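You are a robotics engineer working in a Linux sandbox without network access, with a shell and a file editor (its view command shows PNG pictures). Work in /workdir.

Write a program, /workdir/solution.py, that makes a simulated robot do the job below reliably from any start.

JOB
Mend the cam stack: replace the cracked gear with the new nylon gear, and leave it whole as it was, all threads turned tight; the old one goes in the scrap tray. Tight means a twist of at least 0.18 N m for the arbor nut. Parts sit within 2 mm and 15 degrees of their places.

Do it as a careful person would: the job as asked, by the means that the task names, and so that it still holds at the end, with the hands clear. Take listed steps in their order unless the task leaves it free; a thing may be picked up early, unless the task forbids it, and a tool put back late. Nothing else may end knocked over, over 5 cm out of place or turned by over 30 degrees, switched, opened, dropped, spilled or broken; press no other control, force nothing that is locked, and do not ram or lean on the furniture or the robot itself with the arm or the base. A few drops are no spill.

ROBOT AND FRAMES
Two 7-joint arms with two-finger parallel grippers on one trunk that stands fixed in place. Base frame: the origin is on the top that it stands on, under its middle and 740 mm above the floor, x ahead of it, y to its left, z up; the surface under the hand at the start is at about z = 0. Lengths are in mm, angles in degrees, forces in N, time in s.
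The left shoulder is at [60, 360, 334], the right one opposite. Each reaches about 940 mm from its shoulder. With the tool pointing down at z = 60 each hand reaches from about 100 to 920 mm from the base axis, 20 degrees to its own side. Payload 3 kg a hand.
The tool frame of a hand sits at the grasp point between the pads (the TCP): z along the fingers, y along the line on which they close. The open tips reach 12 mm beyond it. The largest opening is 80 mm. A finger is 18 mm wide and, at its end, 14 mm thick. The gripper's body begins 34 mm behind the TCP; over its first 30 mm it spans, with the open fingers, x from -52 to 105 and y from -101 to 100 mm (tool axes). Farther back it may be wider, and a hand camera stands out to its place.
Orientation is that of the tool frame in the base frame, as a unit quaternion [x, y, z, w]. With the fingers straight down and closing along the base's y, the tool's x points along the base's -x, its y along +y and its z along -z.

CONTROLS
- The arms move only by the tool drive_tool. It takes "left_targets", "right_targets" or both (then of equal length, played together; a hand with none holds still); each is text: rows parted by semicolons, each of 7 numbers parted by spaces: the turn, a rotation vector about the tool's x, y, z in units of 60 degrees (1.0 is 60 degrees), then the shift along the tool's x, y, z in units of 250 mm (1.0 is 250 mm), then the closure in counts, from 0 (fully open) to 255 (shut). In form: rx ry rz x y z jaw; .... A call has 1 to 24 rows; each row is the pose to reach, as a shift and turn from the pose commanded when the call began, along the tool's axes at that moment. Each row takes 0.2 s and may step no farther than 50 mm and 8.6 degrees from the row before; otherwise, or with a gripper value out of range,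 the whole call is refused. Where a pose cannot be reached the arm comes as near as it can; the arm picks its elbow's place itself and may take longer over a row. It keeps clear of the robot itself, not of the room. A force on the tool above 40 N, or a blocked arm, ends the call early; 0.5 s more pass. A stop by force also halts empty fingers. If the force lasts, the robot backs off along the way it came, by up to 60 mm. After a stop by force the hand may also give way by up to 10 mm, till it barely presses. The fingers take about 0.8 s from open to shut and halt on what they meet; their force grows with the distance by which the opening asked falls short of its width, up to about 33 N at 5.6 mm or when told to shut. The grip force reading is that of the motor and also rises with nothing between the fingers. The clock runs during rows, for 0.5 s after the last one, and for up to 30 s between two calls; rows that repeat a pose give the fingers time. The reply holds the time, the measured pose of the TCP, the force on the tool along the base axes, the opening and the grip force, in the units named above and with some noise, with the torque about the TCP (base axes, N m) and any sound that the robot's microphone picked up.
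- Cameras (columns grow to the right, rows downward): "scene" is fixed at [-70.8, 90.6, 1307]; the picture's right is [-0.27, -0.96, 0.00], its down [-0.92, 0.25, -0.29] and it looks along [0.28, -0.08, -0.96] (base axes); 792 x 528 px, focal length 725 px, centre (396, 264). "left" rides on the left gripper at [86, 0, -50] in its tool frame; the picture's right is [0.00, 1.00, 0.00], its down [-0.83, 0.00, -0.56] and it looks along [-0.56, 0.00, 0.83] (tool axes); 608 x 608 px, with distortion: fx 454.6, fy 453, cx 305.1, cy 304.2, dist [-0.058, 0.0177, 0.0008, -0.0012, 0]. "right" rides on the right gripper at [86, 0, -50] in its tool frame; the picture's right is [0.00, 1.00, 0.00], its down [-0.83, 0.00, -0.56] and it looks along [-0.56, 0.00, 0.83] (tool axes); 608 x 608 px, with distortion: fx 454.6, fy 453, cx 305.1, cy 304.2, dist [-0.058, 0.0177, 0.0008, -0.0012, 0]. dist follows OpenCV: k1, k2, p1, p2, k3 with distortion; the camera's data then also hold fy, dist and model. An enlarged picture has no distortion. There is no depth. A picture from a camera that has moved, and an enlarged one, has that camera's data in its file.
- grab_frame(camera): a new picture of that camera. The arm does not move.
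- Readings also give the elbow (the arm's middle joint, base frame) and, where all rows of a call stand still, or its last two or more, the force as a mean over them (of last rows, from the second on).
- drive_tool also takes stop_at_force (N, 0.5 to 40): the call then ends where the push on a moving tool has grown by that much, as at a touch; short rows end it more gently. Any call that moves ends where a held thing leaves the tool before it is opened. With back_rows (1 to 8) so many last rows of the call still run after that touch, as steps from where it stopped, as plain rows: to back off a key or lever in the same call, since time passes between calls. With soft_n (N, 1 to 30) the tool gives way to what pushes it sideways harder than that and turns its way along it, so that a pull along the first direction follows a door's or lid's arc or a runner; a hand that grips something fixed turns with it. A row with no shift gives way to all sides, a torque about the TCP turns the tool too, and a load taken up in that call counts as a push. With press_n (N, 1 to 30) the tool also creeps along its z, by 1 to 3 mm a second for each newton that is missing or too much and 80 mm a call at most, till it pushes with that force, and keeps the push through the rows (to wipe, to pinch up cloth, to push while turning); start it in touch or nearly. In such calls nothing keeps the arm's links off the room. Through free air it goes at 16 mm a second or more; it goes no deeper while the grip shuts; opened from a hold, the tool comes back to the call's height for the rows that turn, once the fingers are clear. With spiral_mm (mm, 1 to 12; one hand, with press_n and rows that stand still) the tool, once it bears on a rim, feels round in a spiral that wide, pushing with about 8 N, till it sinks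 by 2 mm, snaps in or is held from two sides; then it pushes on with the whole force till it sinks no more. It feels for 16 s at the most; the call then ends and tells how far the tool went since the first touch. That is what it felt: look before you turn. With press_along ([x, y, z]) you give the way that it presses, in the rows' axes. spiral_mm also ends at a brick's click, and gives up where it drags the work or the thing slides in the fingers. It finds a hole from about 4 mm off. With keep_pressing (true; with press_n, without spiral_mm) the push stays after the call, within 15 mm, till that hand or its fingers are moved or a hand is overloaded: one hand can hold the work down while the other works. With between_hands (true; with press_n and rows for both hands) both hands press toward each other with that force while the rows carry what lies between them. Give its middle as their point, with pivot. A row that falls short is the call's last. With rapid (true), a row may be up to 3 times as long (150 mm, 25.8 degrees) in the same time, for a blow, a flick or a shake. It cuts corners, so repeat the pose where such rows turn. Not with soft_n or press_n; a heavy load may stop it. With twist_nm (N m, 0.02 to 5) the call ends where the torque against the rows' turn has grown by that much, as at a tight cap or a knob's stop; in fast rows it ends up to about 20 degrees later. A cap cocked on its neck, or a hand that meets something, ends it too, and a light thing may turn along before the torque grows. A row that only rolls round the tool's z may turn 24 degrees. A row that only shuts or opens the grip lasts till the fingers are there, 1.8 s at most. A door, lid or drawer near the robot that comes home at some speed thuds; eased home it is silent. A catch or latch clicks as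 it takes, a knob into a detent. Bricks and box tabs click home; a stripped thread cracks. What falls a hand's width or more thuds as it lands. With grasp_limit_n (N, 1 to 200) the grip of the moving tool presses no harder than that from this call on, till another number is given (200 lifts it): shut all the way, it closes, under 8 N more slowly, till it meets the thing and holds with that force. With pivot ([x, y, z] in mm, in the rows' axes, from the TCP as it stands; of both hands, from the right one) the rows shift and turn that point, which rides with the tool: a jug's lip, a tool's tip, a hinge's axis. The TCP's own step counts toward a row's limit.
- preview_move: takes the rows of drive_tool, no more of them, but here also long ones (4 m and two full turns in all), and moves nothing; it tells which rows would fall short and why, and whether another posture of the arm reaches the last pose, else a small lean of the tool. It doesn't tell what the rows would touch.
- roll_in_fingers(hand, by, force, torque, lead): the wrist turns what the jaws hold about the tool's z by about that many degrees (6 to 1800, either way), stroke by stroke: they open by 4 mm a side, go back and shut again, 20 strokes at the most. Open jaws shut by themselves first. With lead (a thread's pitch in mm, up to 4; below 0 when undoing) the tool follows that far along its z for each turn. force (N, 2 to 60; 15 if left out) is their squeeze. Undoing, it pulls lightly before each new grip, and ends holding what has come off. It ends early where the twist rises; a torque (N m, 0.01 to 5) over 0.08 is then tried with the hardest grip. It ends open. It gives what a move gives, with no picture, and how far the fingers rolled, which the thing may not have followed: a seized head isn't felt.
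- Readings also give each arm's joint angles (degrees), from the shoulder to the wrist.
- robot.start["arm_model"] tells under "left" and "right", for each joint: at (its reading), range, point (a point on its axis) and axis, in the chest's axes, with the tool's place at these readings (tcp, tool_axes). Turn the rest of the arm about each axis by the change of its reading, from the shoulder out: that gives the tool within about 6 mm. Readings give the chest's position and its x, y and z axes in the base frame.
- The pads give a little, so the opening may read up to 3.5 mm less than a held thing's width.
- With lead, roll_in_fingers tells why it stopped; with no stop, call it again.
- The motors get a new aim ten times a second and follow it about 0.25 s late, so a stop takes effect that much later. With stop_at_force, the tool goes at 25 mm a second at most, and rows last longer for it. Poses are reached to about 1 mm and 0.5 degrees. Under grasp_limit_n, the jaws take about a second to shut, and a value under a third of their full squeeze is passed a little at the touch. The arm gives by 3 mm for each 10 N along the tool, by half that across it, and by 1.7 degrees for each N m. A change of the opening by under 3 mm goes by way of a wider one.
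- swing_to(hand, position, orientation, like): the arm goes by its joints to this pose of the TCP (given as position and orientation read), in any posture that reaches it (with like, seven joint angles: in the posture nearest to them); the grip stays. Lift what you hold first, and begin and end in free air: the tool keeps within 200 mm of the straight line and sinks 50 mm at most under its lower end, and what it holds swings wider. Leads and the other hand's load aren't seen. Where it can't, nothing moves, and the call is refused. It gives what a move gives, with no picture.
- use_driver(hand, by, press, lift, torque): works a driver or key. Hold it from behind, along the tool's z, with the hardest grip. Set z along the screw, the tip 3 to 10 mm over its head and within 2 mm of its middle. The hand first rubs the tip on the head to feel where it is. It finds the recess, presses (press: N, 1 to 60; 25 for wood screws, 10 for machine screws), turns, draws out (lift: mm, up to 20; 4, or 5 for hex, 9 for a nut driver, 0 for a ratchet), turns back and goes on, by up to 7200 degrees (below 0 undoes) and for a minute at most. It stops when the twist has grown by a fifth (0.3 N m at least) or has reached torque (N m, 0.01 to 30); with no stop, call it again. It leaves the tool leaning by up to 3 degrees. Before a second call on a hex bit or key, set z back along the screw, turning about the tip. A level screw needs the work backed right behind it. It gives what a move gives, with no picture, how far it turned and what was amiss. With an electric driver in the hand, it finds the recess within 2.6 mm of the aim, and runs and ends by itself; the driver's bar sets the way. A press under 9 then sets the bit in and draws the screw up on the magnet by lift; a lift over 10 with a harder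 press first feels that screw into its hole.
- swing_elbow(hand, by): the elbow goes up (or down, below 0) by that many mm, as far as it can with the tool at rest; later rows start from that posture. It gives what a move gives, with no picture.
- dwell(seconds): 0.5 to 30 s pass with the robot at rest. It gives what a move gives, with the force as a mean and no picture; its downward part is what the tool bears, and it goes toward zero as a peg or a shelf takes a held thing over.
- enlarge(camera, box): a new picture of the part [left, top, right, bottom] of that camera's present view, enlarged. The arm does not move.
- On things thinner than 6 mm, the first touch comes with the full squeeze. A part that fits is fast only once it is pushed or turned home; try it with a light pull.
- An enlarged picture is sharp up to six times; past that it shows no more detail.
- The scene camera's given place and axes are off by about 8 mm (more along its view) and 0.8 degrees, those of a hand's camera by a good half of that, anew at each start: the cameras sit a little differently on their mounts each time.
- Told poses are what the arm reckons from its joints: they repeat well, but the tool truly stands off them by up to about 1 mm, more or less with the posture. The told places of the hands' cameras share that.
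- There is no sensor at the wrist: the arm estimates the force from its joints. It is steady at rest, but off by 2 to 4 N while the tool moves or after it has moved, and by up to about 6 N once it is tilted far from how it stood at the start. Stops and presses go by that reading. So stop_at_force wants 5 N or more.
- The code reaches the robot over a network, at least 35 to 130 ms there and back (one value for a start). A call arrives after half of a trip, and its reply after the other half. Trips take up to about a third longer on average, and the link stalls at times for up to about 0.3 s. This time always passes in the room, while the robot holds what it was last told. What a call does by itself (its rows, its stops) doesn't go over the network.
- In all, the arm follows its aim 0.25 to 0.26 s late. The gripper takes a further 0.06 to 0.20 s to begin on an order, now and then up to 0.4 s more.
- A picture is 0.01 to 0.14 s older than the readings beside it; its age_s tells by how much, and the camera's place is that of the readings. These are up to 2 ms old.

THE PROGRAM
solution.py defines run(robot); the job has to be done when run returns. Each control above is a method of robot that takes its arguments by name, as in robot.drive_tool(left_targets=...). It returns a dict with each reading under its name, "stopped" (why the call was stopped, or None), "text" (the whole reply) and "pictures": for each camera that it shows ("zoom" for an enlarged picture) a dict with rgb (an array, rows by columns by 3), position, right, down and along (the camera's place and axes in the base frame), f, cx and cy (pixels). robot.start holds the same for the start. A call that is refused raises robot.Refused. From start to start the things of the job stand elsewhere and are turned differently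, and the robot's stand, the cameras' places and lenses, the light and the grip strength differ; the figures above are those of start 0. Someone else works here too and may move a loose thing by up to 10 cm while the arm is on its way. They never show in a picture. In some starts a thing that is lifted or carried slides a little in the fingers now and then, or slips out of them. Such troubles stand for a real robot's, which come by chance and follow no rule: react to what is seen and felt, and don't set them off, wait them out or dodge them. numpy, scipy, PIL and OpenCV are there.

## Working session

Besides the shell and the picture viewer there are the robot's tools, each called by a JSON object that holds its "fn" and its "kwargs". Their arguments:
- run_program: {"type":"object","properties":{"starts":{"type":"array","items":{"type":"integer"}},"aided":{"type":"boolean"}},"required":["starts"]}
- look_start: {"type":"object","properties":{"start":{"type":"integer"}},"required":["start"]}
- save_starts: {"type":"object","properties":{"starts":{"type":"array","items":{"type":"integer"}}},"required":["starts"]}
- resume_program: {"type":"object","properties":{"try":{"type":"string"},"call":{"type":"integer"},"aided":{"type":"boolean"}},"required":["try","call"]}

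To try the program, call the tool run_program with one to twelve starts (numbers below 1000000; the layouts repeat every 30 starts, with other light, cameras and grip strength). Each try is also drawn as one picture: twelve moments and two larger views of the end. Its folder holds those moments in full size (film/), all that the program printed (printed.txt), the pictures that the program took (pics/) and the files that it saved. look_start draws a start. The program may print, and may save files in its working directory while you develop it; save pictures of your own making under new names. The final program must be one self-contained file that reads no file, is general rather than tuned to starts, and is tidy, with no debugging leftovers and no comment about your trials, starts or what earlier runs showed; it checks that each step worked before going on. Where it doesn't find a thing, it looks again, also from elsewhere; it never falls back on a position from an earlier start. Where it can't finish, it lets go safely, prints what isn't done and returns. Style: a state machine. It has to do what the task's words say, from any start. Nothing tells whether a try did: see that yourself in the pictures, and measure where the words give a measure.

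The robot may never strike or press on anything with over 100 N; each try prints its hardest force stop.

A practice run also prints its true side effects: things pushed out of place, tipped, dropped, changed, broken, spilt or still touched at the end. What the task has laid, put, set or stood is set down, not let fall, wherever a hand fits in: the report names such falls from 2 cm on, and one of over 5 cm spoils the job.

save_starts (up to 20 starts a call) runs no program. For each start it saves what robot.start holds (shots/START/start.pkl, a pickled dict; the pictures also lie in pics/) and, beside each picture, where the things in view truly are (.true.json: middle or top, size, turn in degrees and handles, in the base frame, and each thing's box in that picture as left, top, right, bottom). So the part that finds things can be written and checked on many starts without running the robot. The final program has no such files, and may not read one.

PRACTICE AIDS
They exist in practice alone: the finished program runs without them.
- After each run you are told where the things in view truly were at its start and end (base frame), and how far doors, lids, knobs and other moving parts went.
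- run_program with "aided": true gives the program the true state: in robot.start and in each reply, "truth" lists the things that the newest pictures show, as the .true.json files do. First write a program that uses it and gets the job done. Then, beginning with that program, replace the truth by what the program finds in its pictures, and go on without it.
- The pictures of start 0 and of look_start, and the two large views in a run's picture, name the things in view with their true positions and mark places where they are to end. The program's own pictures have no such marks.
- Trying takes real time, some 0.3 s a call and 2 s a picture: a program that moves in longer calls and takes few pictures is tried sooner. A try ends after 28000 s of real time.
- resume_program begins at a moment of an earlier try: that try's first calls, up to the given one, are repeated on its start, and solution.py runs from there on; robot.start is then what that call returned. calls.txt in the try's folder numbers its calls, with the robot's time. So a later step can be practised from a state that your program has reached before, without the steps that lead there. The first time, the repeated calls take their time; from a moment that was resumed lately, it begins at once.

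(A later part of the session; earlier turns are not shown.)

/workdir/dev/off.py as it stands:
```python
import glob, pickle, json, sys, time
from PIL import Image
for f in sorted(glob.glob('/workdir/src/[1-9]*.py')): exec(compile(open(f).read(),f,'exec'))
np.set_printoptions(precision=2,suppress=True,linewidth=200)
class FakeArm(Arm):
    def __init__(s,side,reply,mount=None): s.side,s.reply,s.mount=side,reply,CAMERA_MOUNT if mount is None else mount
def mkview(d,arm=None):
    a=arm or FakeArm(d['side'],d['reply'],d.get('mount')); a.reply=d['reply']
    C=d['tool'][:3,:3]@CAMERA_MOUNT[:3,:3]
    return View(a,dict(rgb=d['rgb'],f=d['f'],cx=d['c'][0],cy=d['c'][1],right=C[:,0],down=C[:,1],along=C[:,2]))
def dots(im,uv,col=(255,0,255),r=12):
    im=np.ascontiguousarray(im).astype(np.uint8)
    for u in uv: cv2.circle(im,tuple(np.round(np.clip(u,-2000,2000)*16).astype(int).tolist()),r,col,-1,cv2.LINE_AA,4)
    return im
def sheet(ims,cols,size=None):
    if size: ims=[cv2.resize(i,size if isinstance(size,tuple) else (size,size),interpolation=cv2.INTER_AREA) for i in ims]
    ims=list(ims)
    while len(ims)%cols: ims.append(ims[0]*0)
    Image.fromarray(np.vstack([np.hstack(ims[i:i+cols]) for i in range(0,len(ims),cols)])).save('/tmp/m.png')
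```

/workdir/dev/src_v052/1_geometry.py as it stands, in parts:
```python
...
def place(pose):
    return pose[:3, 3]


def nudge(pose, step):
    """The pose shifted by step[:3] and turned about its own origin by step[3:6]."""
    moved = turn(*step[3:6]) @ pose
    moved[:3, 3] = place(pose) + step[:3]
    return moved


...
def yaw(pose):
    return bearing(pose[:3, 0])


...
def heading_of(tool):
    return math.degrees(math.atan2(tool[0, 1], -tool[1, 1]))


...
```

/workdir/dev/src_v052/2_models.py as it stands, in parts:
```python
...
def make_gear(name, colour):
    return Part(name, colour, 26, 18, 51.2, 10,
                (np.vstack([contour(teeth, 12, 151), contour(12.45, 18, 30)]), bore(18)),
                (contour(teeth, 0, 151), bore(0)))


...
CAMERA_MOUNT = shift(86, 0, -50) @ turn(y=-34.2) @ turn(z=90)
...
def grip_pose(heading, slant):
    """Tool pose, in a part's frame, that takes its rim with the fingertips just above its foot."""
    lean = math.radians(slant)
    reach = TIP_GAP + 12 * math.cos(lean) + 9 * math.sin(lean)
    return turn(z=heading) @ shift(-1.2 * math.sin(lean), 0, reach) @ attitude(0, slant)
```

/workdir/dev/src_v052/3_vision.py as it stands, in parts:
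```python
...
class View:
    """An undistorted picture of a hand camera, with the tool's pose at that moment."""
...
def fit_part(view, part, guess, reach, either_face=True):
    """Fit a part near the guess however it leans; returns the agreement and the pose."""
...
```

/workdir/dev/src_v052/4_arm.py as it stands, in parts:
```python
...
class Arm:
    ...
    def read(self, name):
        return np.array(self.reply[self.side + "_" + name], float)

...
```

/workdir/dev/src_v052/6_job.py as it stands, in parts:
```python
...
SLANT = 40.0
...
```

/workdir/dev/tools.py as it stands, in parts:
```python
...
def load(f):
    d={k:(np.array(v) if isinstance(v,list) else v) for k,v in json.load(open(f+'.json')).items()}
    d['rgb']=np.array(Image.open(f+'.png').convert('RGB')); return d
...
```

{"fn": "run_program", "kwargs": {"starts": [221,222,223,224,225,226,227,228,229]}}

```text
start 221: the program ran to its end; ended at 1134 s after 497 calls; force stops 0; side effects: none; picture: runs/054_start221/film.png
truly, at the start (base frame, mm): nylon gear middle [237.0, -121.0, 20.0], turned 45.0 degrees; pattern cam middle [320.0, 70.0, 56.0], turned -90.0 degrees; pattern cam middle [320.0, 70.0, 67.0], turned -90.0 degrees; pattern cam middle [320.0, 70.0, 78.0], turned -90.0 degrees; pattern cam middle [320.0, 70.0, 89.0], turned -90.0 degrees; arbor nut middle [320.0, 70.0, 102.0], turned -90.0 degrees; cracked gear middle [320.0, 70.0, 42.0], turned -90.0 degrees; cams scrap top [352.0, -109.0, 15.0], turned -71.0 degrees; cam stack leaflet middle [615.0, 75.0, 133.0], turned -88.0 degrees; scrap tray middle [352.0, -109.0, 20.0], turned -71.0 degrees
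truly, at the end (base frame, mm): nylon gear middle [319.0, 70.0, 42.0], turned -90.0 degrees; pattern cam middle [320.0, 70.0, 56.0], turned -91.0 degrees; pattern cam middle [320.0, 70.0, 67.0], turned -91.0 degrees; pattern cam middle [320.0, 70.0, 78.0], turned -91.0 degrees; pattern cam middle [320.0, 69.0, 89.0], turned -91.0 degrees; arbor nut middle [320.0, 70.0, 102.0], turned -166.0 degrees; cracked gear middle [352.0, -109.0, 24.0], turned -94.0 degrees; cams scrap top [352.0, -109.0, 15.0], turned -71.0 degrees
Setback: the blue cam slipped out of the fingers
Setback: the cracked gear slipped out of the fingers
Done: the stack stands on the nylon gear, its nut is tight, and the cracked gear is in the tray.

start 222: the program ran to its end; ended at 1033 s after 437 calls; force stops 0; side effects: none; picture: runs/054_start222/film.png
truly, at the start (base frame, mm): nylon gear middle [151.0, -103.0, 20.0], turned 91.0 degrees; pattern cam middle [270.0, 70.0, 56.0], turned -90.0 degrees; pattern cam middle [270.0, 70.0, 67.0], turned -90.0 degrees; pattern cam middle [270.0, 70.0, 78.0], turned -90.0 degrees; pattern cam middle [270.0, 70.0, 89.0], turned -90.0 degrees; arbor nut middle [270.0, 70.0, 102.0], turned -90.0 degrees; cracked gear middle [270.0, 70.0, 42.0], turned -90.0 degrees; cams scrap top [345.0, -105.0, 15.0], turned -90.0 degrees; cam stack leaflet middle [565.0, 78.0, 133.0], turned -91.0 degrees; scrap tray middle [345.0, -105.0, 20.0], turned -90.0 degrees; cam arbor holder middle [270.0, 70.0, 59.0], turned -90.0 degrees; cam stack job board middle [295.0, 70.0, 6.0], turned -90.0 degrees
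truly, at the end (base frame, mm): nylon gear middle [270.0, 70.0, 42.0], turned -90.0 degrees; pattern cam middle [270.0, 70.0, 56.0], turned -90.0 degrees; pattern cam middle [270.0, 70.0, 67.0], turned -90.0 degrees; pattern cam middle [270.0, 70.0, 78.0], turned -91.0 degrees; pattern cam middle [269.0, 70.0, 89.0], turned -92.0 degrees; arbor nut middle [270.0, 70.0, 102.0], turned -45.0 degrees; cracked gear middle [346.0, -105.0, 24.0], turned -90.0 degrees; cams scrap top [345.0, -105.0, 15.0], turned -90.0 degrees
Done: the stack stands on the nylon gear, its nut is tight, and the cracked gear is in the tray.

start 223: the program ran to its end; ended at 1041 s after 434 calls; force stops 0; side effects: none; picture: runs/054_start223/film.png
truly, at the start (base frame, mm): nylon gear middle [220.0, -69.0, 20.0], turned -34.0 degrees; pattern cam middle [320.0, 70.0, 56.0], turned -90.0 degrees; pattern cam middle [320.0, 70.0, 67.0], turned -90.0 degrees; pattern cam middle [320.0, 70.0, 78.0], turned -90.0 degrees; pattern cam middle [320.0, 70.0, 89.0], turned -90.0 degrees; arbor nut middle [320.0, 70.0, 102.0], turned -90.0 degrees; cracked gear middle [320.0, 70.0, 42.0], turned -90.0 degrees; cams scrap top [342.0, -121.0, 15.0], turned -161.0 degrees; cam stack leaflet middle [612.0, 69.0, 133.0], turned -90.0 degrees; scrap tray middle [342.0, -121.0, 20.0], turned -161.0 degrees; cam arbor holder middle [320.0, 70.0, 59.0], turned -90.0 degrees; cam stack job board middle [345.0, 70.0, 6.0], turned -90.0 degrees
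truly, at the end (base frame, mm): nylon gear middle [320.0, 69.0, 42.0], turned -90.0 degrees; pattern cam middle [320.0, 69.0, 56.0], turned -90.0 degrees; pattern cam middle [319.0, 70.0, 67.0], turned -91.0 degrees; pattern cam middle [319.0, 69.0, 78.0], turned -91.0 degrees; pattern cam middle [320.0, 69.0, 89.0], turned -91.0 degrees; arbor nut middle [320.0, 69.0, 102.0], turned -165.0 degrees; cracked gear middle [342.0, -121.0, 24.0], turned -105.0 degrees; cams scrap top [342.0, -121.0, 15.0], turned -161.0 degrees
Done: the stack stands on the nylon gear, its nut is tight, and the cracked gear is in the tray.

start 224: the program ran to its end; ended at 1134 s after 479 calls; force stops 0; side effects: none; picture: runs/054_start224/film.png
truly, at the start (base frame, mm): nylon gear middle [190.0, -44.0, 19.0], turned 117.0 degrees; pattern cam middle [320.0, 70.0, 56.0], turned -90.0 degrees; pattern cam middle [320.0, 70.0, 67.0], turned -90.0 degrees; pattern cam middle [320.0, 70.0, 78.0], turned -90.0 degrees; pattern cam middle [320.0, 70.0, 89.0], turned -90.0 degrees; arbor nut middle [320.0, 70.0, 102.0], turned -90.0 degrees; cracked gear middle [320.0, 70.0, 42.0], turned -90.0 degrees; cams scrap top [395.0, -105.0, 15.0], turned -90.0 degrees; cam stack leaflet middle [615.0, 70.0, 133.0], turned -90.0 degrees; scrap tray middle [395.0, -105.0, 20.0], turned -90.0 degrees
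truly, at the end (base frame, mm): nylon gear middle [319.0, 69.0, 42.0], turned -91.0 degrees; pattern cam middle [320.0, 69.0, 56.0], turned -91.0 degrees; pattern cam middle [320.0, 69.0, 67.0], turned -91.0 degrees; pattern cam middle [320.0, 69.0, 78.0], turned -91.0 degrees; pattern cam middle [320.0, 69.0, 89.0], turned -91.0 degrees; arbor nut middle [320.0, 69.0, 102.0], turned -157.0 degrees; cracked gear middle [395.0, -105.0, 24.0], turned -90.0 degrees; cams scrap top [395.0, -105.0, 15.0], turned -90.0 degrees
Setback: the green cam slipped out of the fingers
Setback: the fingers did not get hold of the red cam
Setback: the red cam is not where it was
Done: the stack stands on the nylon gear, its nut is tight, and the cracked gear is in the tray.

start 225: the program ran to its end; ended at 1194 s after 504 calls; force stops 0; side effects: none; picture: runs/054_start225/film.png
truly, at the start (base frame, mm): nylon gear middle [164.0, 29.0, 20.0], turned 12.0 degrees; pattern cam middle [270.0, 170.0, 56.0], turned -90.0 degrees; pattern cam middle [270.0, 170.0, 67.0], turned -90.0 degrees; pattern cam middle [270.0, 170.0, 78.0], turned -90.0 degrees; pattern cam middle [270.0, 170.0, 89.0], turned -90.0 degrees; arbor nut middle [270.0, 170.0, 102.0], turned -90.0 degrees; cracked gear middle [270.0, 170.0, 42.0], turned -90.0 degrees; cams scrap top [345.0, -5.0, 15.0], turned -90.0 degrees; cam stack leaflet middle [557.0, 175.0, 133.0], turned -90.0 degrees; scrap tray middle [345.0, -5.0, 20.0], turned -90.0 degrees; cam stack job board middle [295.0, 170.0, 6.0], turned -90.0 degrees; cam arbor holder middle [270.0, 170.0, 59.0], turned -90.0 degrees
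truly, at the end (base frame, mm): nylon gear middle [269.0, 170.0, 42.0], turned -90.0 degrees; pattern cam middle [270.0, 170.0, 56.0], turned -90.0 degrees; pattern cam middle [270.0, 170.0, 67.0], turned -90.0 degrees; pattern cam middle [270.0, 170.0, 78.0], turned -86.0 degrees; pattern cam middle [270.0, 170.0, 89.0], turned -90.0 degrees; cracked gear middle [346.0, -4.0, 24.0], turned -90.0 degrees; cams scrap top [345.0, -5.0, 15.0], turned -90.0 degrees
Setback: the blue cam slipped out of the fingers
Done: the stack stands on the nylon gear, its nut is tight, and the cracked gear is in the tray.

start 226: the program ran to its end; ended at 1094 s after 440 calls; force stops 0; side effects: none; picture: runs/054_start226/film.png
truly, at the start (base frame, mm): nylon gear middle [245.0, -53.0, 20.0], turned -86.0 degrees; pattern cam middle [320.0, 120.0, 56.0], turned -90.0 degrees; pattern cam middle [320.0, 120.0, 67.0], turned -90.0 degrees; pattern cam middle [320.0, 120.0, 78.0], turned -90.0 degrees; pattern cam middle [320.0, 120.0, 89.0], turned -90.0 degrees; arbor nut middle [320.0, 120.0, 102.0], turned -90.0 degrees; cracked gear middle [320.0, 120.0, 42.0], turned -90.0 degrees; cams scrap top [360.0, -46.0, 15.0], turned -34.0 degrees; cam stack leaflet middle [615.0, 120.0, 133.0], turned -90.0 degrees; cam arbor holder middle [320.0, 120.0, 59.0], turned -90.0 degrees; cam stack job board middle [345.0, 120.0, 6.0], turned -90.0 degrees; scrap tray middle [360.0, -46.0, 20.0], turned -34.0 degrees
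truly, at the end (base frame, mm): nylon gear middle [320.0, 120.0, 42.0], turned -90.0 degrees; pattern cam middle [321.0, 120.0, 56.0], turned -90.0 degrees; pattern cam middle [320.0, 120.0, 67.0], turned -83.0 degrees; pattern cam middle [320.0, 120.0, 78.0], turned -91.0 degrees; pattern cam middle [320.0, 120.0, 89.0], turned -91.0 degrees; arbor nut middle [320.0, 120.0, 102.0], turned -144.0 degrees; cracked gear middle [360.0, -46.0, 24.0], turned -90.0 degrees; cams scrap top [360.0, -46.0, 15.0], turned -34.0 degrees
Setback: the arbor nut slipped out of the fingers
Done: the stack stands on the nylon gear, its nut is tight, and the cracked gear is in the tray.

start 227: the program ran to its end; ended at 995 s after 411 calls; force stops 0; side effects: none; picture: runs/054_start227/film.png
truly, at the start (base frame, mm): nylon gear middle [234.0, -84.0, 20.0], turned -64.0 degrees; pattern cam middle [320.0, 70.0, 56.0], turned -90.0 degrees; pattern cam middle [320.0, 70.0, 67.0], turned -90.0 degrees; pattern cam middle [320.0, 70.0, 78.0], turned -90.0 degrees; pattern cam middle [320.0, 70.0, 89.0], turned -90.0 degrees; arbor nut middle [320.0, 70.0, 102.0], turned -90.0 degrees; cracked gear middle [320.0, 70.0, 42.0], turned -90.0 degrees; cams scrap top [395.0, -105.0, 15.0], turned -90.0 degrees; cam stack leaflet middle [617.0, 91.0, 133.0], turned -89.0 degrees; scrap tray middle [395.0, -105.0, 20.0], turned -90.0 degrees; cam arbor holder middle [320.0, 70.0, 59.0], turned -90.0 degrees; cam stack job board middle [345.0, 70.0, 6.0], turned -90.0 degrees
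truly, at the end (base frame, mm): nylon gear middle [320.0, 70.0, 42.0], turned -90.0 degrees; pattern cam middle [320.0, 70.0, 56.0], turned -90.0 degrees; pattern cam middle [320.0, 70.0, 67.0], turned -90.0 degrees; pattern cam middle [320.0, 70.0, 78.0], turned -90.0 degrees; pattern cam middle [320.0, 70.0, 89.0], turned -91.0 degrees; arbor nut middle [320.0, 70.0, 102.0], turned -162.0 degrees; cracked gear middle [395.0, -105.0, 24.0], turned -90.0 degrees; cams scrap top [395.0, -105.0, 15.0], turned -90.0 degrees
Done: the stack stands on the nylon gear, its nut is tight, and the cracked gear is in the tray.

start 228: the program ran to its end; ended at 1138 s after 461 calls; force stops 0; side effects: none; picture: runs/054_start228/film.png
truly, at the start (base frame, mm): nylon gear middle [226.0, -88.0, 20.0], turned 60.0 degrees; pattern cam middle [270.0, 120.0, 56.0], turned -90.0 degrees; pattern cam middle [270.0, 120.0, 67.0], turned -90.0 degrees; pattern cam middle [270.0, 120.0, 78.0], turned -90.0 degrees; pattern cam middle [270.0, 120.0, 89.0], turned -90.0 degrees; arbor nut middle [270.0, 120.0, 102.0], turned -90.0 degrees; cracked gear middle [270.0, 120.0, 42.0], turned -90.0 degrees; cams scrap top [345.0, -55.0, 15.0], turned -90.0 degrees; cam stack leaflet middle [567.0, 132.0, 133.0], turned -91.0 degrees; scrap tray middle [345.0, -55.0, 20.0], turned -90.0 degrees
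truly, at the end (base frame, mm): nylon gear middle [269.0, 120.0, 42.0], turned -91.0 degrees; pattern cam middle [269.0, 120.0, 56.0], turned -91.0 degrees; pattern cam middle [270.0, 120.0, 67.0], turned -91.0 degrees; pattern cam middle [269.0, 120.0, 78.0], turned -91.0 degrees; pattern cam middle [269.0, 120.0, 89.0], turned -91.0 degrees; arbor nut middle [270.0, 120.0, 102.0], turned -140.0 degrees; cracked gear middle [345.0, -55.0, 24.0], turned -90.0 degrees; cams scrap top [345.0, -55.0, 15.0], turned -90.0 degrees
Done: the stack stands on the nylon gear, its nut is tight, and the cracked gear is in the tray.

start 229: the program ran to its end; ended at 1188 s after 471 calls; force stops 0; side effects: none; picture: runs/054_start229/film.png
truly, at the start (base frame, mm): nylon gear middle [223.0, 8.0, 20.0], turned -174.0 degrees; pattern cam middle [320.0, 170.0, 56.0], turned -90.0 degrees; pattern cam middle [320.0, 170.0, 67.0], turned -90.0 degrees; pattern cam middle [320.0, 170.0, 78.0], turned -90.0 degrees; pattern cam middle [320.0, 170.0, 89.0], turned -90.0 degrees; arbor nut middle [320.0, 170.0, 102.0], turned -90.0 degrees; cracked gear middle [320.0, 170.0, 42.0], turned -90.0 degrees; cams scrap top [376.0, 15.0, 15.0], turned 71.0 degrees; cam stack leaflet middle [615.0, 105.0, 133.0], turned -92.0 degrees; scrap tray middle [376.0, 15.0, 20.0], turned 71.0 degrees; cam arbor holder middle [320.0, 170.0, 59.0], turned -90.0 degrees; cam stack job board middle [345.0, 170.0, 6.0], turned -90.0 degrees
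truly, at the end (base frame, mm): nylon gear middle [319.0, 170.0, 42.0], turned -90.0 degrees; pattern cam middle [320.0, 170.0, 56.0], turned -90.0 degrees; pattern cam middle [320.0, 170.0, 67.0], turned -91.0 degrees; pattern cam middle [320.0, 170.0, 78.0], turned -91.0 degrees; pattern cam middle [320.0, 170.0, 89.0], turned -91.0 degrees; arbor nut middle [320.0, 170.0, 102.0], turned -145.0 degrees; cracked gear middle [376.0, 15.0, 24.0], turned -90.0 degrees; cams scrap top [376.0, 15.0, 15.0], turned 71.0 degrees
Setback: the black cam slipped out of the fingers
Done: the stack stands on the nylon gear, its nut is tight, and the cracked gear is in the tray.
```

```bash
cd /workdir && python3 - <<'E'
import glob
from PIL import Image, ImageDraw
W=Image.new('RGB',(6*260,3*260))
for i,s in enumerate(range(212,230)):
    fs=sorted(glob.glob(f'runs/05[34]_start{s}/pics/*_zoom.png'),key=lambda f:int(f.split('/')[-1].split('_')[0]))
    im=Image.open(fs[-3]).convert('RGB').resize((260,260)); ImageDraw.Draw(im).text((4,4),str(s),fill='yellow')
    W.paste(im,(260*(i%6),260*(i//6)))
W.save('/tmp/m.png')
E
tail -32 runs/054_start225/calls.txt | awk '{printf "%s:%s ", $2, $4}'
```

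```text
1126.1:drive_tool 1127.1:drive_tool 1128.7:drive_tool 1129.6:drive_tool 1130.8:drive_tool 1136.0:drive_tool 1137.2:drive_tool 1139.6:drive_tool 1140.8:drive_tool 1146.3:drive_tool 1147.8:drive_tool 1150.2:drive_tool 1151.5:drive_tool 1156.8:drive_tool 1158.0:drive_tool 1160.4:drive_tool 1172.8:roll_in_fingers 1174.3:drive_tool 1175.3:drive_tool 1176.1:preview_move 1180.9:drive_tool 1182.1:drive_tool 1182.2:enlarge 1182.5:preview_move 1185.1:drive_tool 1185.2:enlarge 1185.3:enlarge 1185.9:preview_move 1189.9:drive_tool 1190.7:swing_to 1190.9:preview_move 1193.9:drive_tool 
```

View /tmp/m.png

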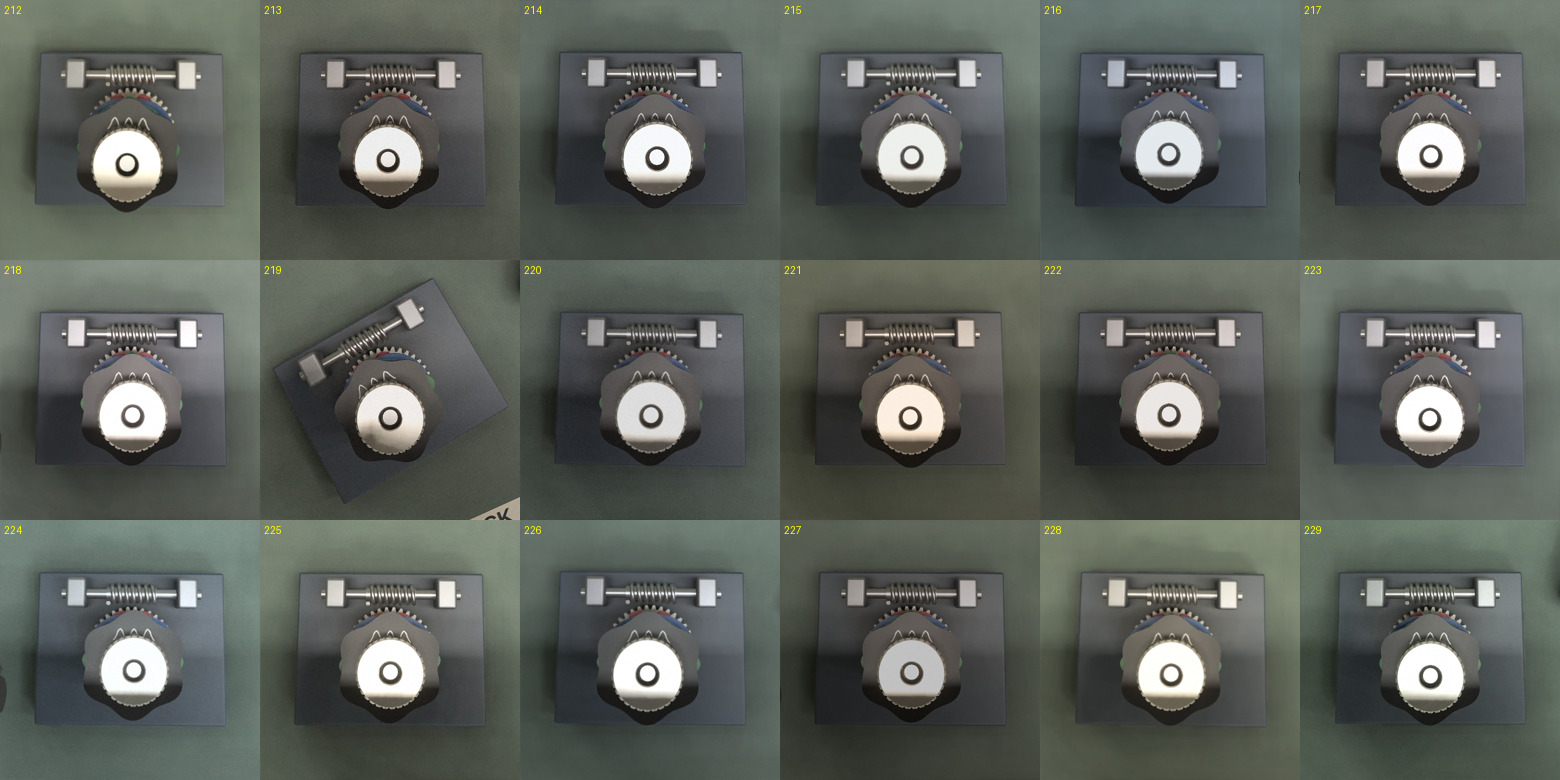

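View /workdir/runs/054_start225/film.png

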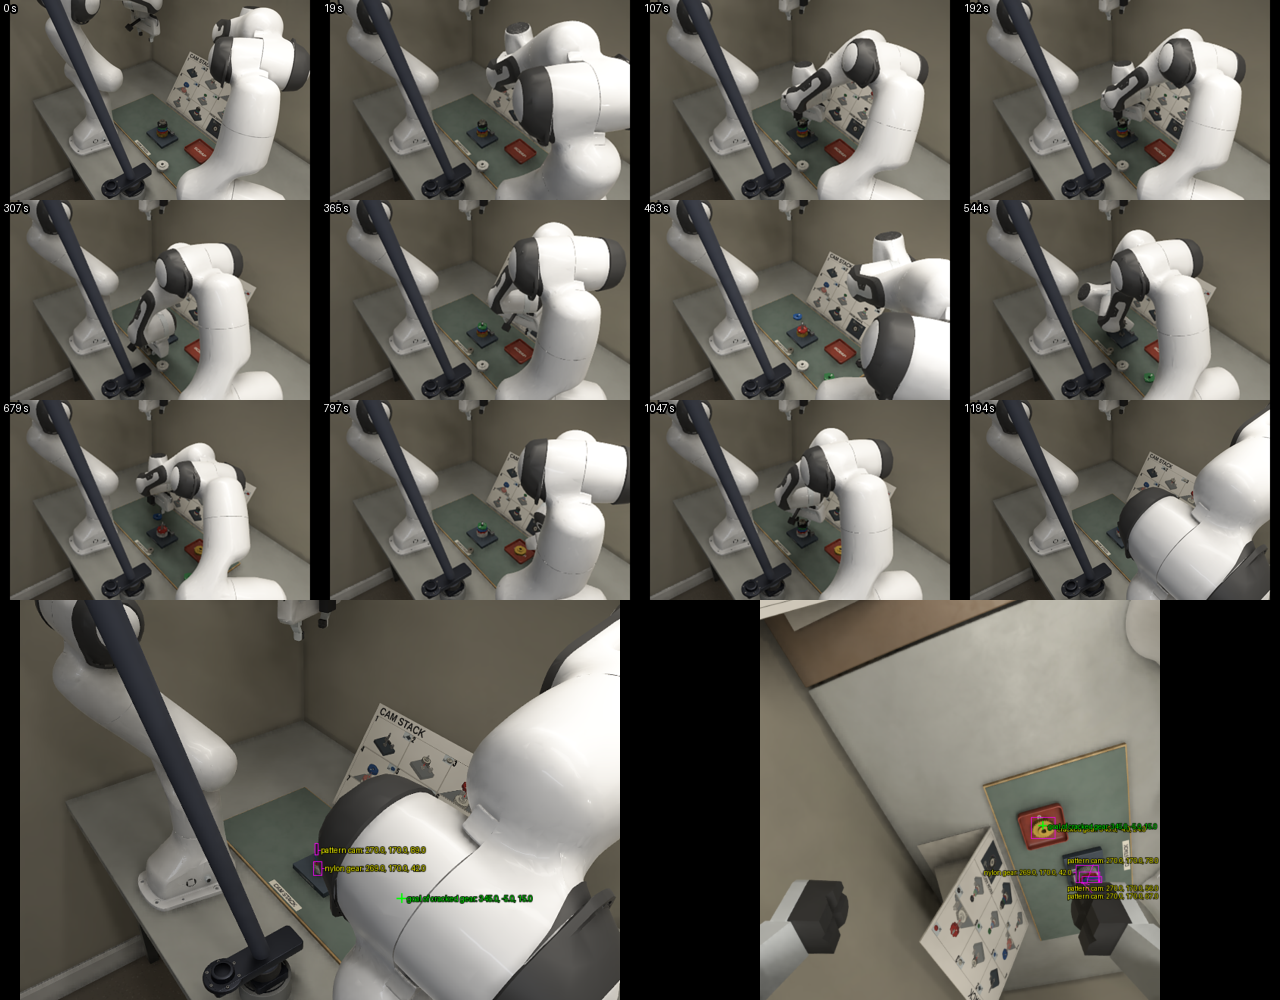

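```bash
cd /workdir && python3 - <<'E'
import glob, json, numpy as np
from PIL import Image, ImageDraw
W=Image.new('RGB',(12*130,8*130))
r=0
for s,a,b in ((216,32,56),(219,30,102)):
    fs=sorted(glob.glob(f'runs/053_start{s}/pics/*_zoom.png'),key=lambda f:int(f.split('/')[-1].split('_')[0]))
    print(s,len(fs))
    for i,f in enumerate(fs[a:b]):
        d=json.load(open(f[:-3]+'json'))
        h=np.degrees(np.arctan2(d['right'][0],-d['right'][1]))
        im=Image.open(f).convert('RGB').resize((130,130)); ImageDraw.Draw(im).text((2,2),f.split('/')[-1][:3]+' h%.0f'%h,fill='yellow')
        W.paste(im,(130*(i%12),130*(r+i//12)))
    r+=2
W.save('/tmp/m.png'); print(d)
E
```

```text
216 75
219 82
{'position': [299.1, -270.3, 233.4], 'right': [-1.0, -0.005, 0.0008], 'down': [-0.0046, 0.9686, 0.2486], 'along': [-0.0021, 0.2486, -0.9686], 'f': 1612.9, 'cx': 314.6, 'cy': 240.1, 'age_s': 0.028}
```

View /tmp/m.png

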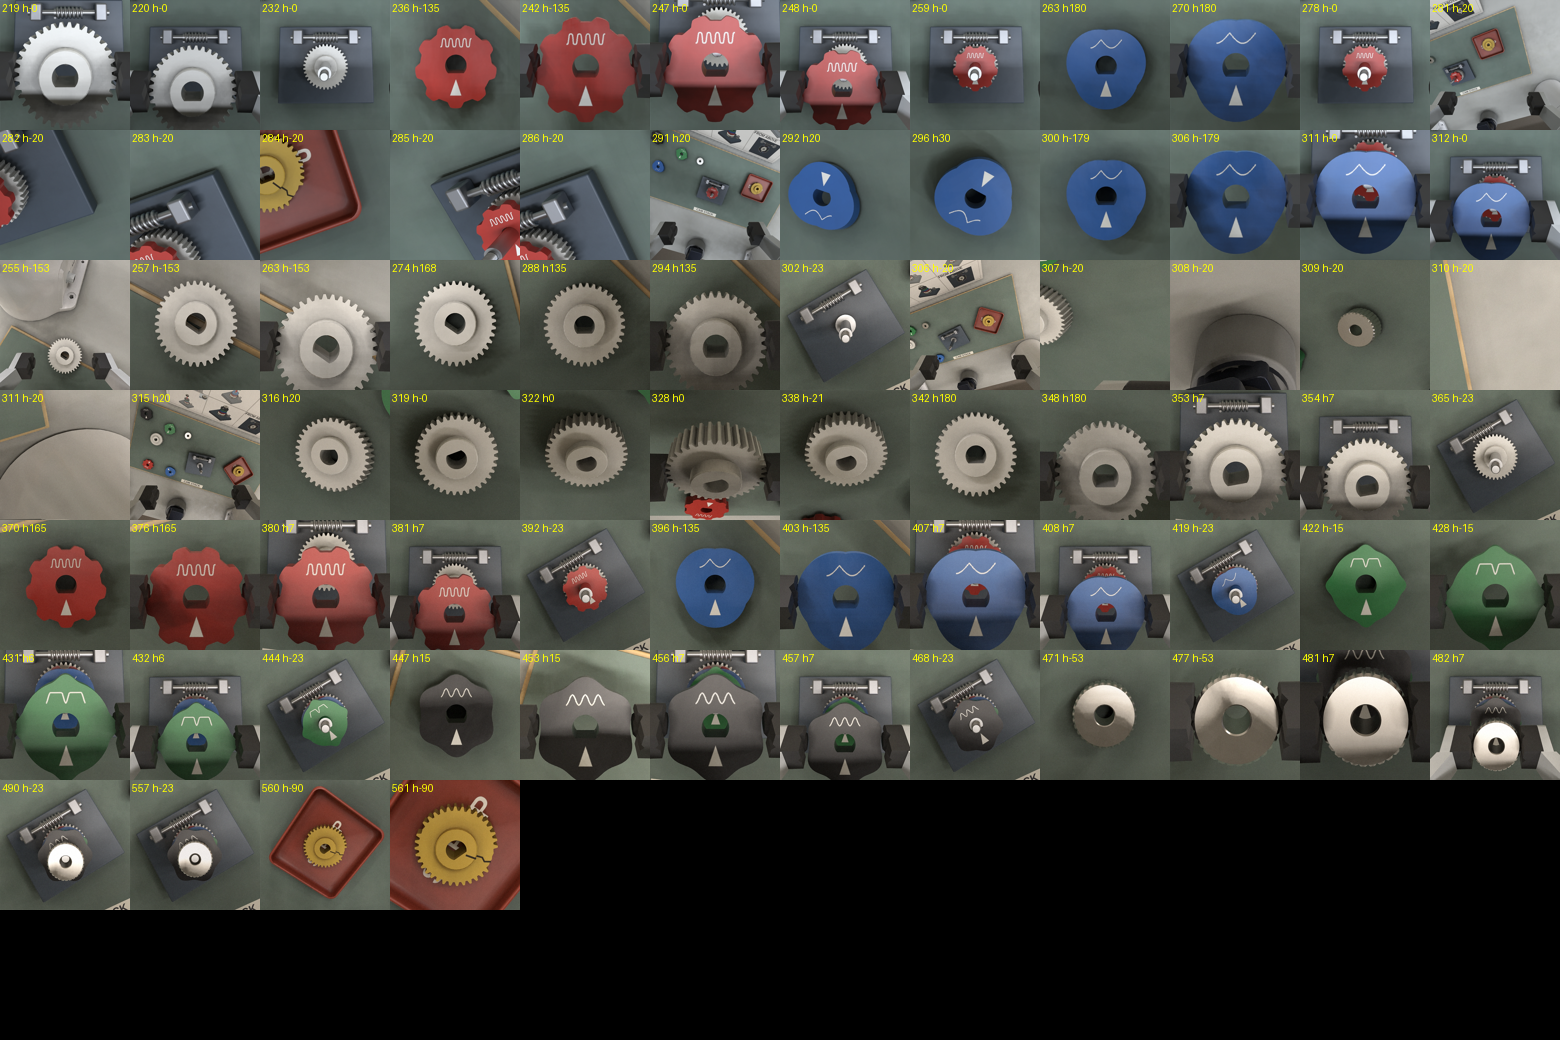

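```bash
cd /workdir && cat > /tmp/t.py <<'E'
exec(open('/workdir/dev/off.py').read())
from PIL import ImageDraw
def load(f):
    d=json.load(open(f[:-3]+'json'))
    C=np.eye(4); C[:3,:3]=Rotation.from_matrix(np.transpose([d['right'],d['down'],d['along']])).as_matrix(); C[:3,3]=d['position']
    T=C@inv(CAMERA_MOUNT)
    a=FakeArm('right',{'right_position':place(T),'right_orientation':Rotation.from_matrix(T[:3,:3]).as_quat(),'right_width':51})
    return View(a,dict(d,rgb=np.array(Image.open(f).convert('RGB'))))
def files(r): return sorted(glob.glob(f'runs/{r}/pics/*_zoom.png'),key=lambda f:int(f.split('/')[-1].split('_')[0]))
if __name__=='__main__':
    W=Image.new('RGB',(12*130,3*130+390))
    for i,f in enumerate(files('053_start219')[:30]):
        v=load(f); im=Image.open(f).convert('RGB').resize((130,130)); ImageDraw.Draw(im).text((2,2),f.split('/')[-1][:3]+' h%.0f'%heading_of(v.tool),fill='yellow')
        W.paste(im,(130*(i%12),130*(i//12)))
    g=make_gear('n','white')
    for i,f in enumerate(files('053_start216')[30:35]):
        v=load(f)
        if i in (1,2):
            s,p=fit_part(v,g,v.tool@inv(grip_pose(0,SLANT)),10,False); print(f,s,heading_of(inv(p)@v.tool),yaw(p))
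        if i!=3: W.paste(Image.open(f).convert('RGB').resize((390,390)),(390*min(i,3),390))
    W.save('/tmp/m.png')
E
cp /tmp/t.py dev/pics.py; python3 /tmp/t.py; sed -n '205,222p' runs/053_start216/calls.txt | tr '\n' ';'
```

```text
runs/053_start216/pics/216_zoom.png 0.878041057665813 -0.1293628694253173 -48.887403566933365
runs/053_start216/pics/219_zoom.png 0.8133506933188537 -0.11480232502751848 -0.060350828544588606
205 525.5 s preview_move;206 527.1 s drive_tool;207 527.1 s enlarge;208 527.5 s preview_move;209 532.5 s drive_tool;210 534.1 s drive_tool;211 534.2 s enlarge;212 535.5 s drive_tool;213 536.9 s drive_tool;214 537.9 s drive_tool;215 539.3 s drive_tool;216 541.2 s drive_tool;217 541.3 s enlarge;218 542.1 s preview_move;219 547.0 s drive_tool;220 549.5 s drive_tool;221 549.6 s enlarge;222 549.9 s enlarge;
```

View /tmp/m.png

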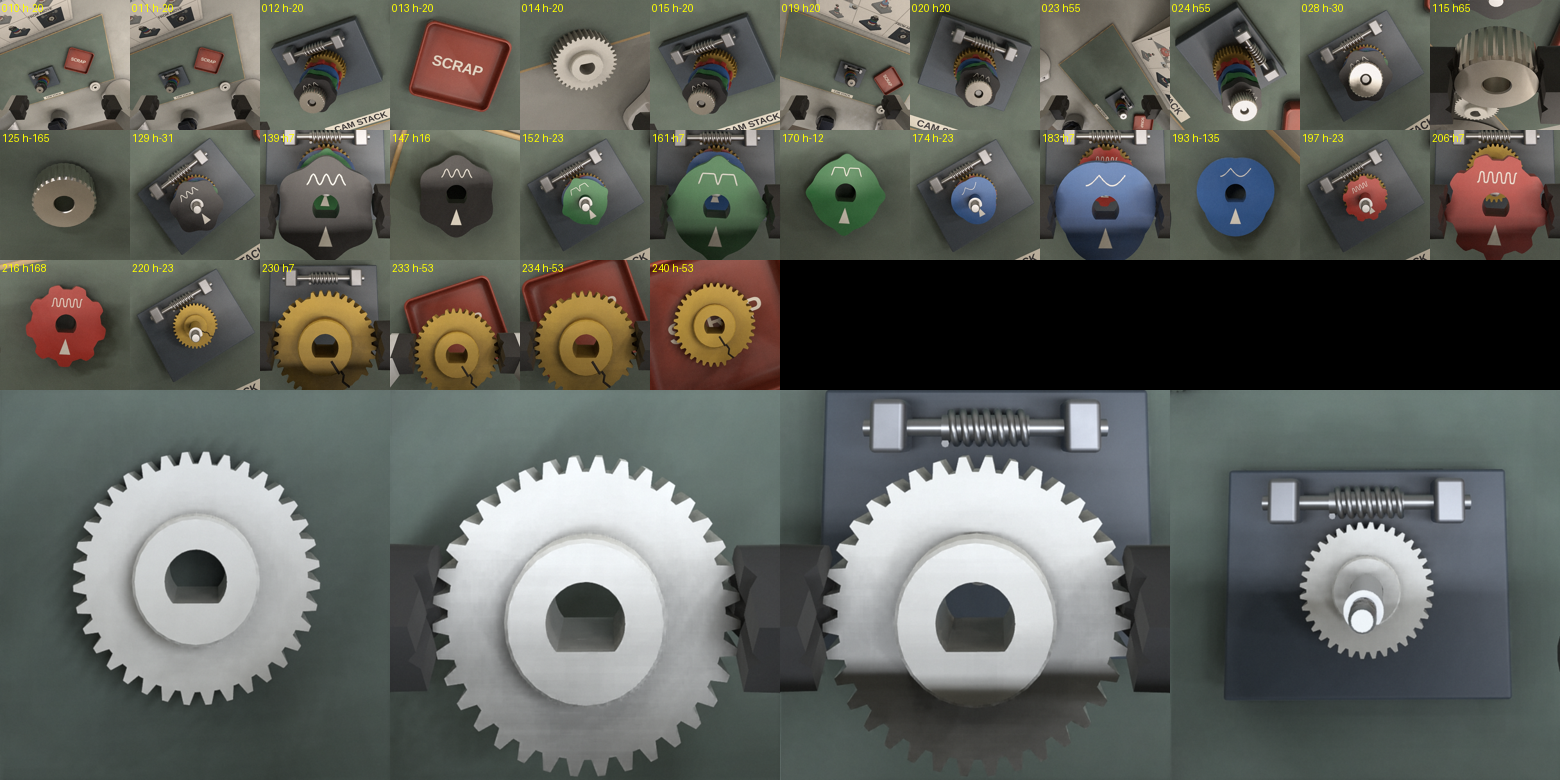

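```bash
cd /workdir && for f in runs/0[2345]*/log.txt; do awk -v f=$f '/fit_level arbor holder 0\.[789]/{y=$9; sub("y","",y); if (y>m) m=y; if (y<n) n=y} END{if (m>1.5||n<-1.5) print f, n, m}' m=0 n=0 $f; done 2>/dev/null | head; python3 - <<'E'
import glob,re
for f in sorted(glob.glob('/workdir/runs/0[2345]*/log.txt')):
    ys=[float(m) for m in re.findall(r'fit_level arbor holder 0\.[789]\d \([^y]*y(-?[\d.]+)',open(f).read())]
    if ys and max(map(abs,ys))>1.5: print(f,min(ys),max(ys))
E
sed -n '29,118p' runs/053_start219/calls.txt | awk '{printf "%s:%s:%s ", $1,$2, substr($4,1,4)}' | cut -c1-900; echo; sed -n '/== unscrew/,/== park/p' runs/049_start69/log.txt | cut -c1-210 | head -30; sed -n '221,234p' runs/053_start216/calls.txt | awk '{printf "%s:%s:%s ", $1,$2, substr($4,1,4)}'; echo;  sed -n '249,262p' runs/053_start216/calls.txt | awk '{printf "%s:%s:%s ", $1,$2, substr($4,1,4)}'
```

```text
runs/020_start11/log.txt -0.2 0
runs/021_start11/log.txt -0.2 0
runs/023_start30/log.txt -0.0 0.1
runs/023_start33/log.txt -0.1 0
runs/023_start34/log.txt -0.1 0.1
runs/023_start35/log.txt -0.0 0.3
runs/023_start38/log.txt -0.0 0.4
runs/023_start39/log.txt -0.1 0
runs/023_start42/log.txt -0.1 0.1
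runs/023_start43/log.txt -0.2 0.1
/workdir/runs/032_start73/log.txt -0.2 3.9
/workdir/runs/034_start15/log.txt -2.9 0.1
/workdir/runs/037_start73/log.txt -0.1 1.8
/workdir/runs/040_start15/log.txt 0.0 4.0
/workdir/runs/040_start60/log.txt -0.1 8.4
/workdir/runs/040_start72/log.txt -0.2 6.7
/workdir/runs/040_start73/log.txt -0.1 9.0
29:39.4:driv 30:40.8:driv 31:41.9:driv 32:43.5:driv 33:44.5:driv 34:109.6:roll 35:111.6:driv 36:112.6:driv 37:112.9:prev 38:116.9:driv 39:117.9:driv 40:122.1:driv 41:123.2:driv 42:124.4:driv 43:125.4:driv 44:127.0:driv 45:128.0:driv 46:193.1:roll 47:194.6:driv 48:195.6:driv 49:195.9:prev 50:199.9:driv 51:200.9:driv 52:204.3:driv 53:205.4:driv 54:206.8:driv 55:207.8:driv 56:209.4:driv 57:210.5:driv 58:277.4:roll 59:279.1:driv 60:280.1:driv 61:280.4:prev 62:284.8:driv 63:285.9:driv 64:288.8:driv 65:289.8:driv 66:291.2:driv 67:292.2:driv 68:293.8:driv 69:294.9:driv 70:367.9:roll 71:369.4:driv 72:370.4:driv 73:370.8:prev 74:374.8:driv 75:375.8:driv 76:378.9:driv 77:379.9:driv 78:381.3:driv 79:382.3:driv 80:383.9:driv 81:384.9:driv 82:457.8:roll 83:459.3:driv 84:460.3:driv 85:460.6:prev 86:464.6:driv 87:465.6:driv 88:468.6:driv 89:469.7:driv 90:471.1:driv 91:472.1:driv 92:473.8:driv 93:474.8:

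== unscrew None t 27.3
    drive r t31.4  [269.7, -31.1, 137.6] h-65.1 s0.1 F [0.4, 0.7, 0.5] Tz 0.04 w 14.4 q [39, -4, 19, 158, 3, 26, -60]  
    drive r t32.4  [269.7, -31.1, 137.6] h-65.1 s0.1 F [0.4, 0.8, 0.6] Tz 0.05 w 14.4 q [39, -4, 19, 158, 3, 26, -59]  
    drive r t36.9 {'stop': 8} [269.0, -30.1, 122.2] h-65.1 s0.1 F [2.0, 1.0, -1.1] Tz 0.09 w 14.4 q [38, -1, 19, 158, 1, 23, -58] stopped in row 20 (right hand): the force on the tool changed by as much as was 
    drive r t37.9  [269.6, -30.3, 127.3] h-65.1 s0.1 F [1.2, 2.0, -2.5] Tz 0.01 w 14.4 q [38, -2, 19, 158, 2, 24, -58]  
    drive r t39.1  [269.7, -30.2, 127.3] h-65.1 s0.4 F [1.4, 1.7, -2.6] Tz -0.01 w 43.2 q [38, -2, 19, 158, 1, 24, -58]  
    drive r t40.1  [269.6, -30.4, 131.0] h-65.1 s0.4 F [0.4, 1.2, -2.2] Tz 0.02 w 43.2 q [39, -3, 19, 158, 2, 25, -58]  
    drive r t41.7 {'stop': 8} [269.2, -30.2, 115.2] h-64.7 s0.1 F [0.1, 1.1, 0.2] Tz 0.11 w 43.2 q [38, 0, 19, 158, -1, 21, -57]  
    drive r t42.7 {'stop': 8} [269.4, -30.1, 112.7] h-64.7 s0.1 F [0.4, 0.7, -0.2] Tz 0.14 w 43.2 q [38, 1, 19, 158, -1, 21, -57]  
  nut rise 0.5
    roll_ r t115.7 {'by': -810, 'forc': 30, 'lead': -1.25} [270.3, -29.9, 115.4] h24.2 s0.6 F [0.7, 0.0, -0.4] Tz -0.02 w 42.1 q [29, 1, 28, 158, -2, 21, -145]  ['fingers rolled: -810.0', 'strokes: 7']
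    drive r t117.2  [270.3, -29.9, 115.4] h24.2 s0.6 F [0.7, -0.1, -0.5] Tz -0.05 w 42.8 q [29, 1, 28, 158, -2, 21, -145]  
    drive r t118.2  [270.1, -30.0, 141.5] h24.2 s0.5 F [0.4, 1.3, -0.1] Tz 0.0 w 42.8 q [30, -5, 28, 158, 4, 26, -149]  
    drive r t122.6  [269.5, -30.2, 138.1] h-65.0 s0.1 F [-0.1, 0.1, 0.3] Tz 0.02 w 14.0 q [25, -4, 34, 158, 6, 26, -61]  
    drive r t123.6  [269.5, -30.2, 138.0] h-65.0 s0.1 F [-0.2, -0.1, 0.4] Tz 0.01 w 14.0 q [25, -4, 34, 158, 6, 26, -61]  
    drive r t127.5 {'stop': 8} [269.1, -30.2, 125.0] h-65.0 s0.1 F [1.8, -0.7, 0.8] Tz 0.15 w 14.0 q [24, -2, 34, 158, 2, 23, -59] stopped in row 17 (right hand): the force on the tool changed by as much as was
    drive r t128.5  [269.7, -30.4, 130.1] h-65.0 s0.1 F [2.0, 0.0, -1.4] Tz 0.04 w 14.0 q [24, -3, 34, 158, 4, 24, -60]  
    drive r t129.9  [269.7, -30.4, 130.1] h-65.0 s0.1 F [1.9, -0.2, -1.2] Tz 0.05 w 42.8 q [24, -3, 34, 158, 4, 24, -60]  
    drive r t130.9  [269.6, -30.4, 133.5] h-65.0 s0.1 F [1.8, 0.9, -1.4] Tz 0.08 w 42.8 q [24, -4, 34, 158, 4, 25, -61]  
    drive r t132.5 {'stop': 8} [269.8, -30.3, 118.2] h-64.9 s0.4 F [0.7, 0.7, 0.8] Tz 0.12 w 42.8 q [24, 0, 34, 158, 1, 22, -58]  
    drive r t133.5 {'stop': 8} [269.4, -30.1, 115.0] h-64.8 s0.4 F [0.0, -0.3, 0.4] Tz 0.17 w 42.8 q [24, 1, 34, 158, 0, 22, -58]  
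  nut rise 3.3
    roll_ r t198.4 {'by': -810, 'forc': 30, 'lead': -1.25} [270.0, -30.0, 118.4] h25.0 s0.6 F [0.6, -0.2, -0.7] Tz 0.07 w 41.8 q [26, 0, 31, 158, 0, 23, -148]  ['fingers rolled: -810.0', 'strokes: 6']
    drive r t199.9  [270.1, -30.1, 118.4] h25.0 s0.6 F [0.4, -0.3, -0.7] Tz 0.09 w 42.8 q [26, 0, 31, 158, 0, 23, -148]  
    drive r t200.9  [269.7, -29.7, 144.6] h25.0 s0.5 F [0.2, 0.0, -2.5] Tz 0.05 w 42.8 q [27, -6, 31, 158, 6, 28, -152]  
    drive r t205.3  [269.9, -30.4, 137.6] h-65.1 s0.1 F [0.6, 1.7, -0.8] Tz 0.21 w 14.0 q [21, -5, 38, 158, 6, 26, -62]  
    drive r t206.3  [269.9, -30.4, 137.6] h-65.1 s0.1 F [0.6, 1.7, -0.7] Tz 0.24 w 14.0 q [21, -5, 38, 158, 6, 26, -62]  
    drive r t209.1 {'stop': 8} [269.6, -29.9, 127.7] h-65.1 s0.1 F [0.7, 0.3, 2.6] Tz 0.07 w 14.0 q [20, -2, 38, 158, 3, 24, -60] stopped in row 11 (right hand): the force on the tool changed by as much as was 
    drive r t210.1  [269.4, -30.8, 132.9] h-65.1 s0.1 F [0.4, 1.3, -1.3] Tz -0.01 w 14.0 q [20, -4, 38, 158, 5, 25, -61]  
    drive r t211.5  [269.4, -30.8, 132.9] h-65.1 s0.3 F [0.0, 1.2, -0.8] Tz 0.05 w 42.8 q [21, -4, 38, 158, 6, 24, -61]  
221:549.6:enla 222:549.9:enla 223:550.9:driv 224:551.9:driv 225:554.2:driv 226:556.8:driv 227:559.2:driv 228:560.4:driv 229:561.6:driv 230:563.2:driv 231:563.4:prev 232:565.2:driv 233:565.2:enla 234:565.6:prev 
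249:591.4:driv 250:593.8:driv 251:593.9:enla 252:595.9:prev 253:598.9:driv 254:599.0:enla 255:599.2:enla 256:600.8:enla 257:602.4:enla 258:604.4:enla 259:606.0:enla 260:608.6:swin 261:608.8:prev 262:611.4:driv 
```

```bash
cd /workdir && cat > /tmp/t2.py <<'E'
__name__='x'
exec(open('/workdir/dev/pics.py').read())
g=make_gear('n','white'); rng=np.random.default_rng(0)
v=load('runs/053_start216/pics/219_zoom.png')
_f=fit_pose
def fit_pose(view,e,p,lee,*a):
    r=_f(view,e,p,lee,*a)
    if lee[5]==60: K.append((round(yaw(p)),round(yaw(r[1]),1)))
    return r
for k in range(14):
    K=[]
    s,p=fit_part(v,g,nudge(v.tool@inv(grip_pose(0,SLANT)),rng.normal(0,1,6)*[2,2,2,.5,.5,.5]),10,False); print(round(s,2),round(yaw(p),1),K)
E
python3 /tmp/t2.py
```

```text
0.81 -0.1 [(2, 1.0), (0, -0.1), (0, -0.1)]
0.81 -0.1 [(0, -0.1), (0, -0.1), (0, -0.1)]
0.81 -0.1 [(0, -0.1), (0, -0.1), (0, -0.1)]
0.81 -0.1 [(0, -0.1), (0, -0.1), (0, -0.1)]
0.81 -0.1 [(0, -0.1), (0, -0.1), (0, -0.1)]
0.81 -0.1 [(-1, -0.8), (0, -0.1), (0, -0.1)]
0.81 -0.1 [(3, 1.1), (0, -0.1), (0, -0.1)]
0.81 -0.1 [(0, -0.1), (0, -0.1), (0, -0.1)]
0.81 -0.1 [(2, 0.9), (0, -0.1), (0, -0.1)]
0.81 -0.1 [(2, 0.6), (0, -0.1), (0, -0.1)]
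0.81 -0.1 [(-85, -82.3), (1, 1.2), (2, 1.4)]
0.81 -0.1 [(2, 1.1), (0, -0.1), (0, -0.1)]
0.81 -0.1 [(3, 1.7), (2, 1.0), (0, -0.1)]
0.81 -0.1 [(2, 1.1), (0, -0.1), (0, -0.1)]
```

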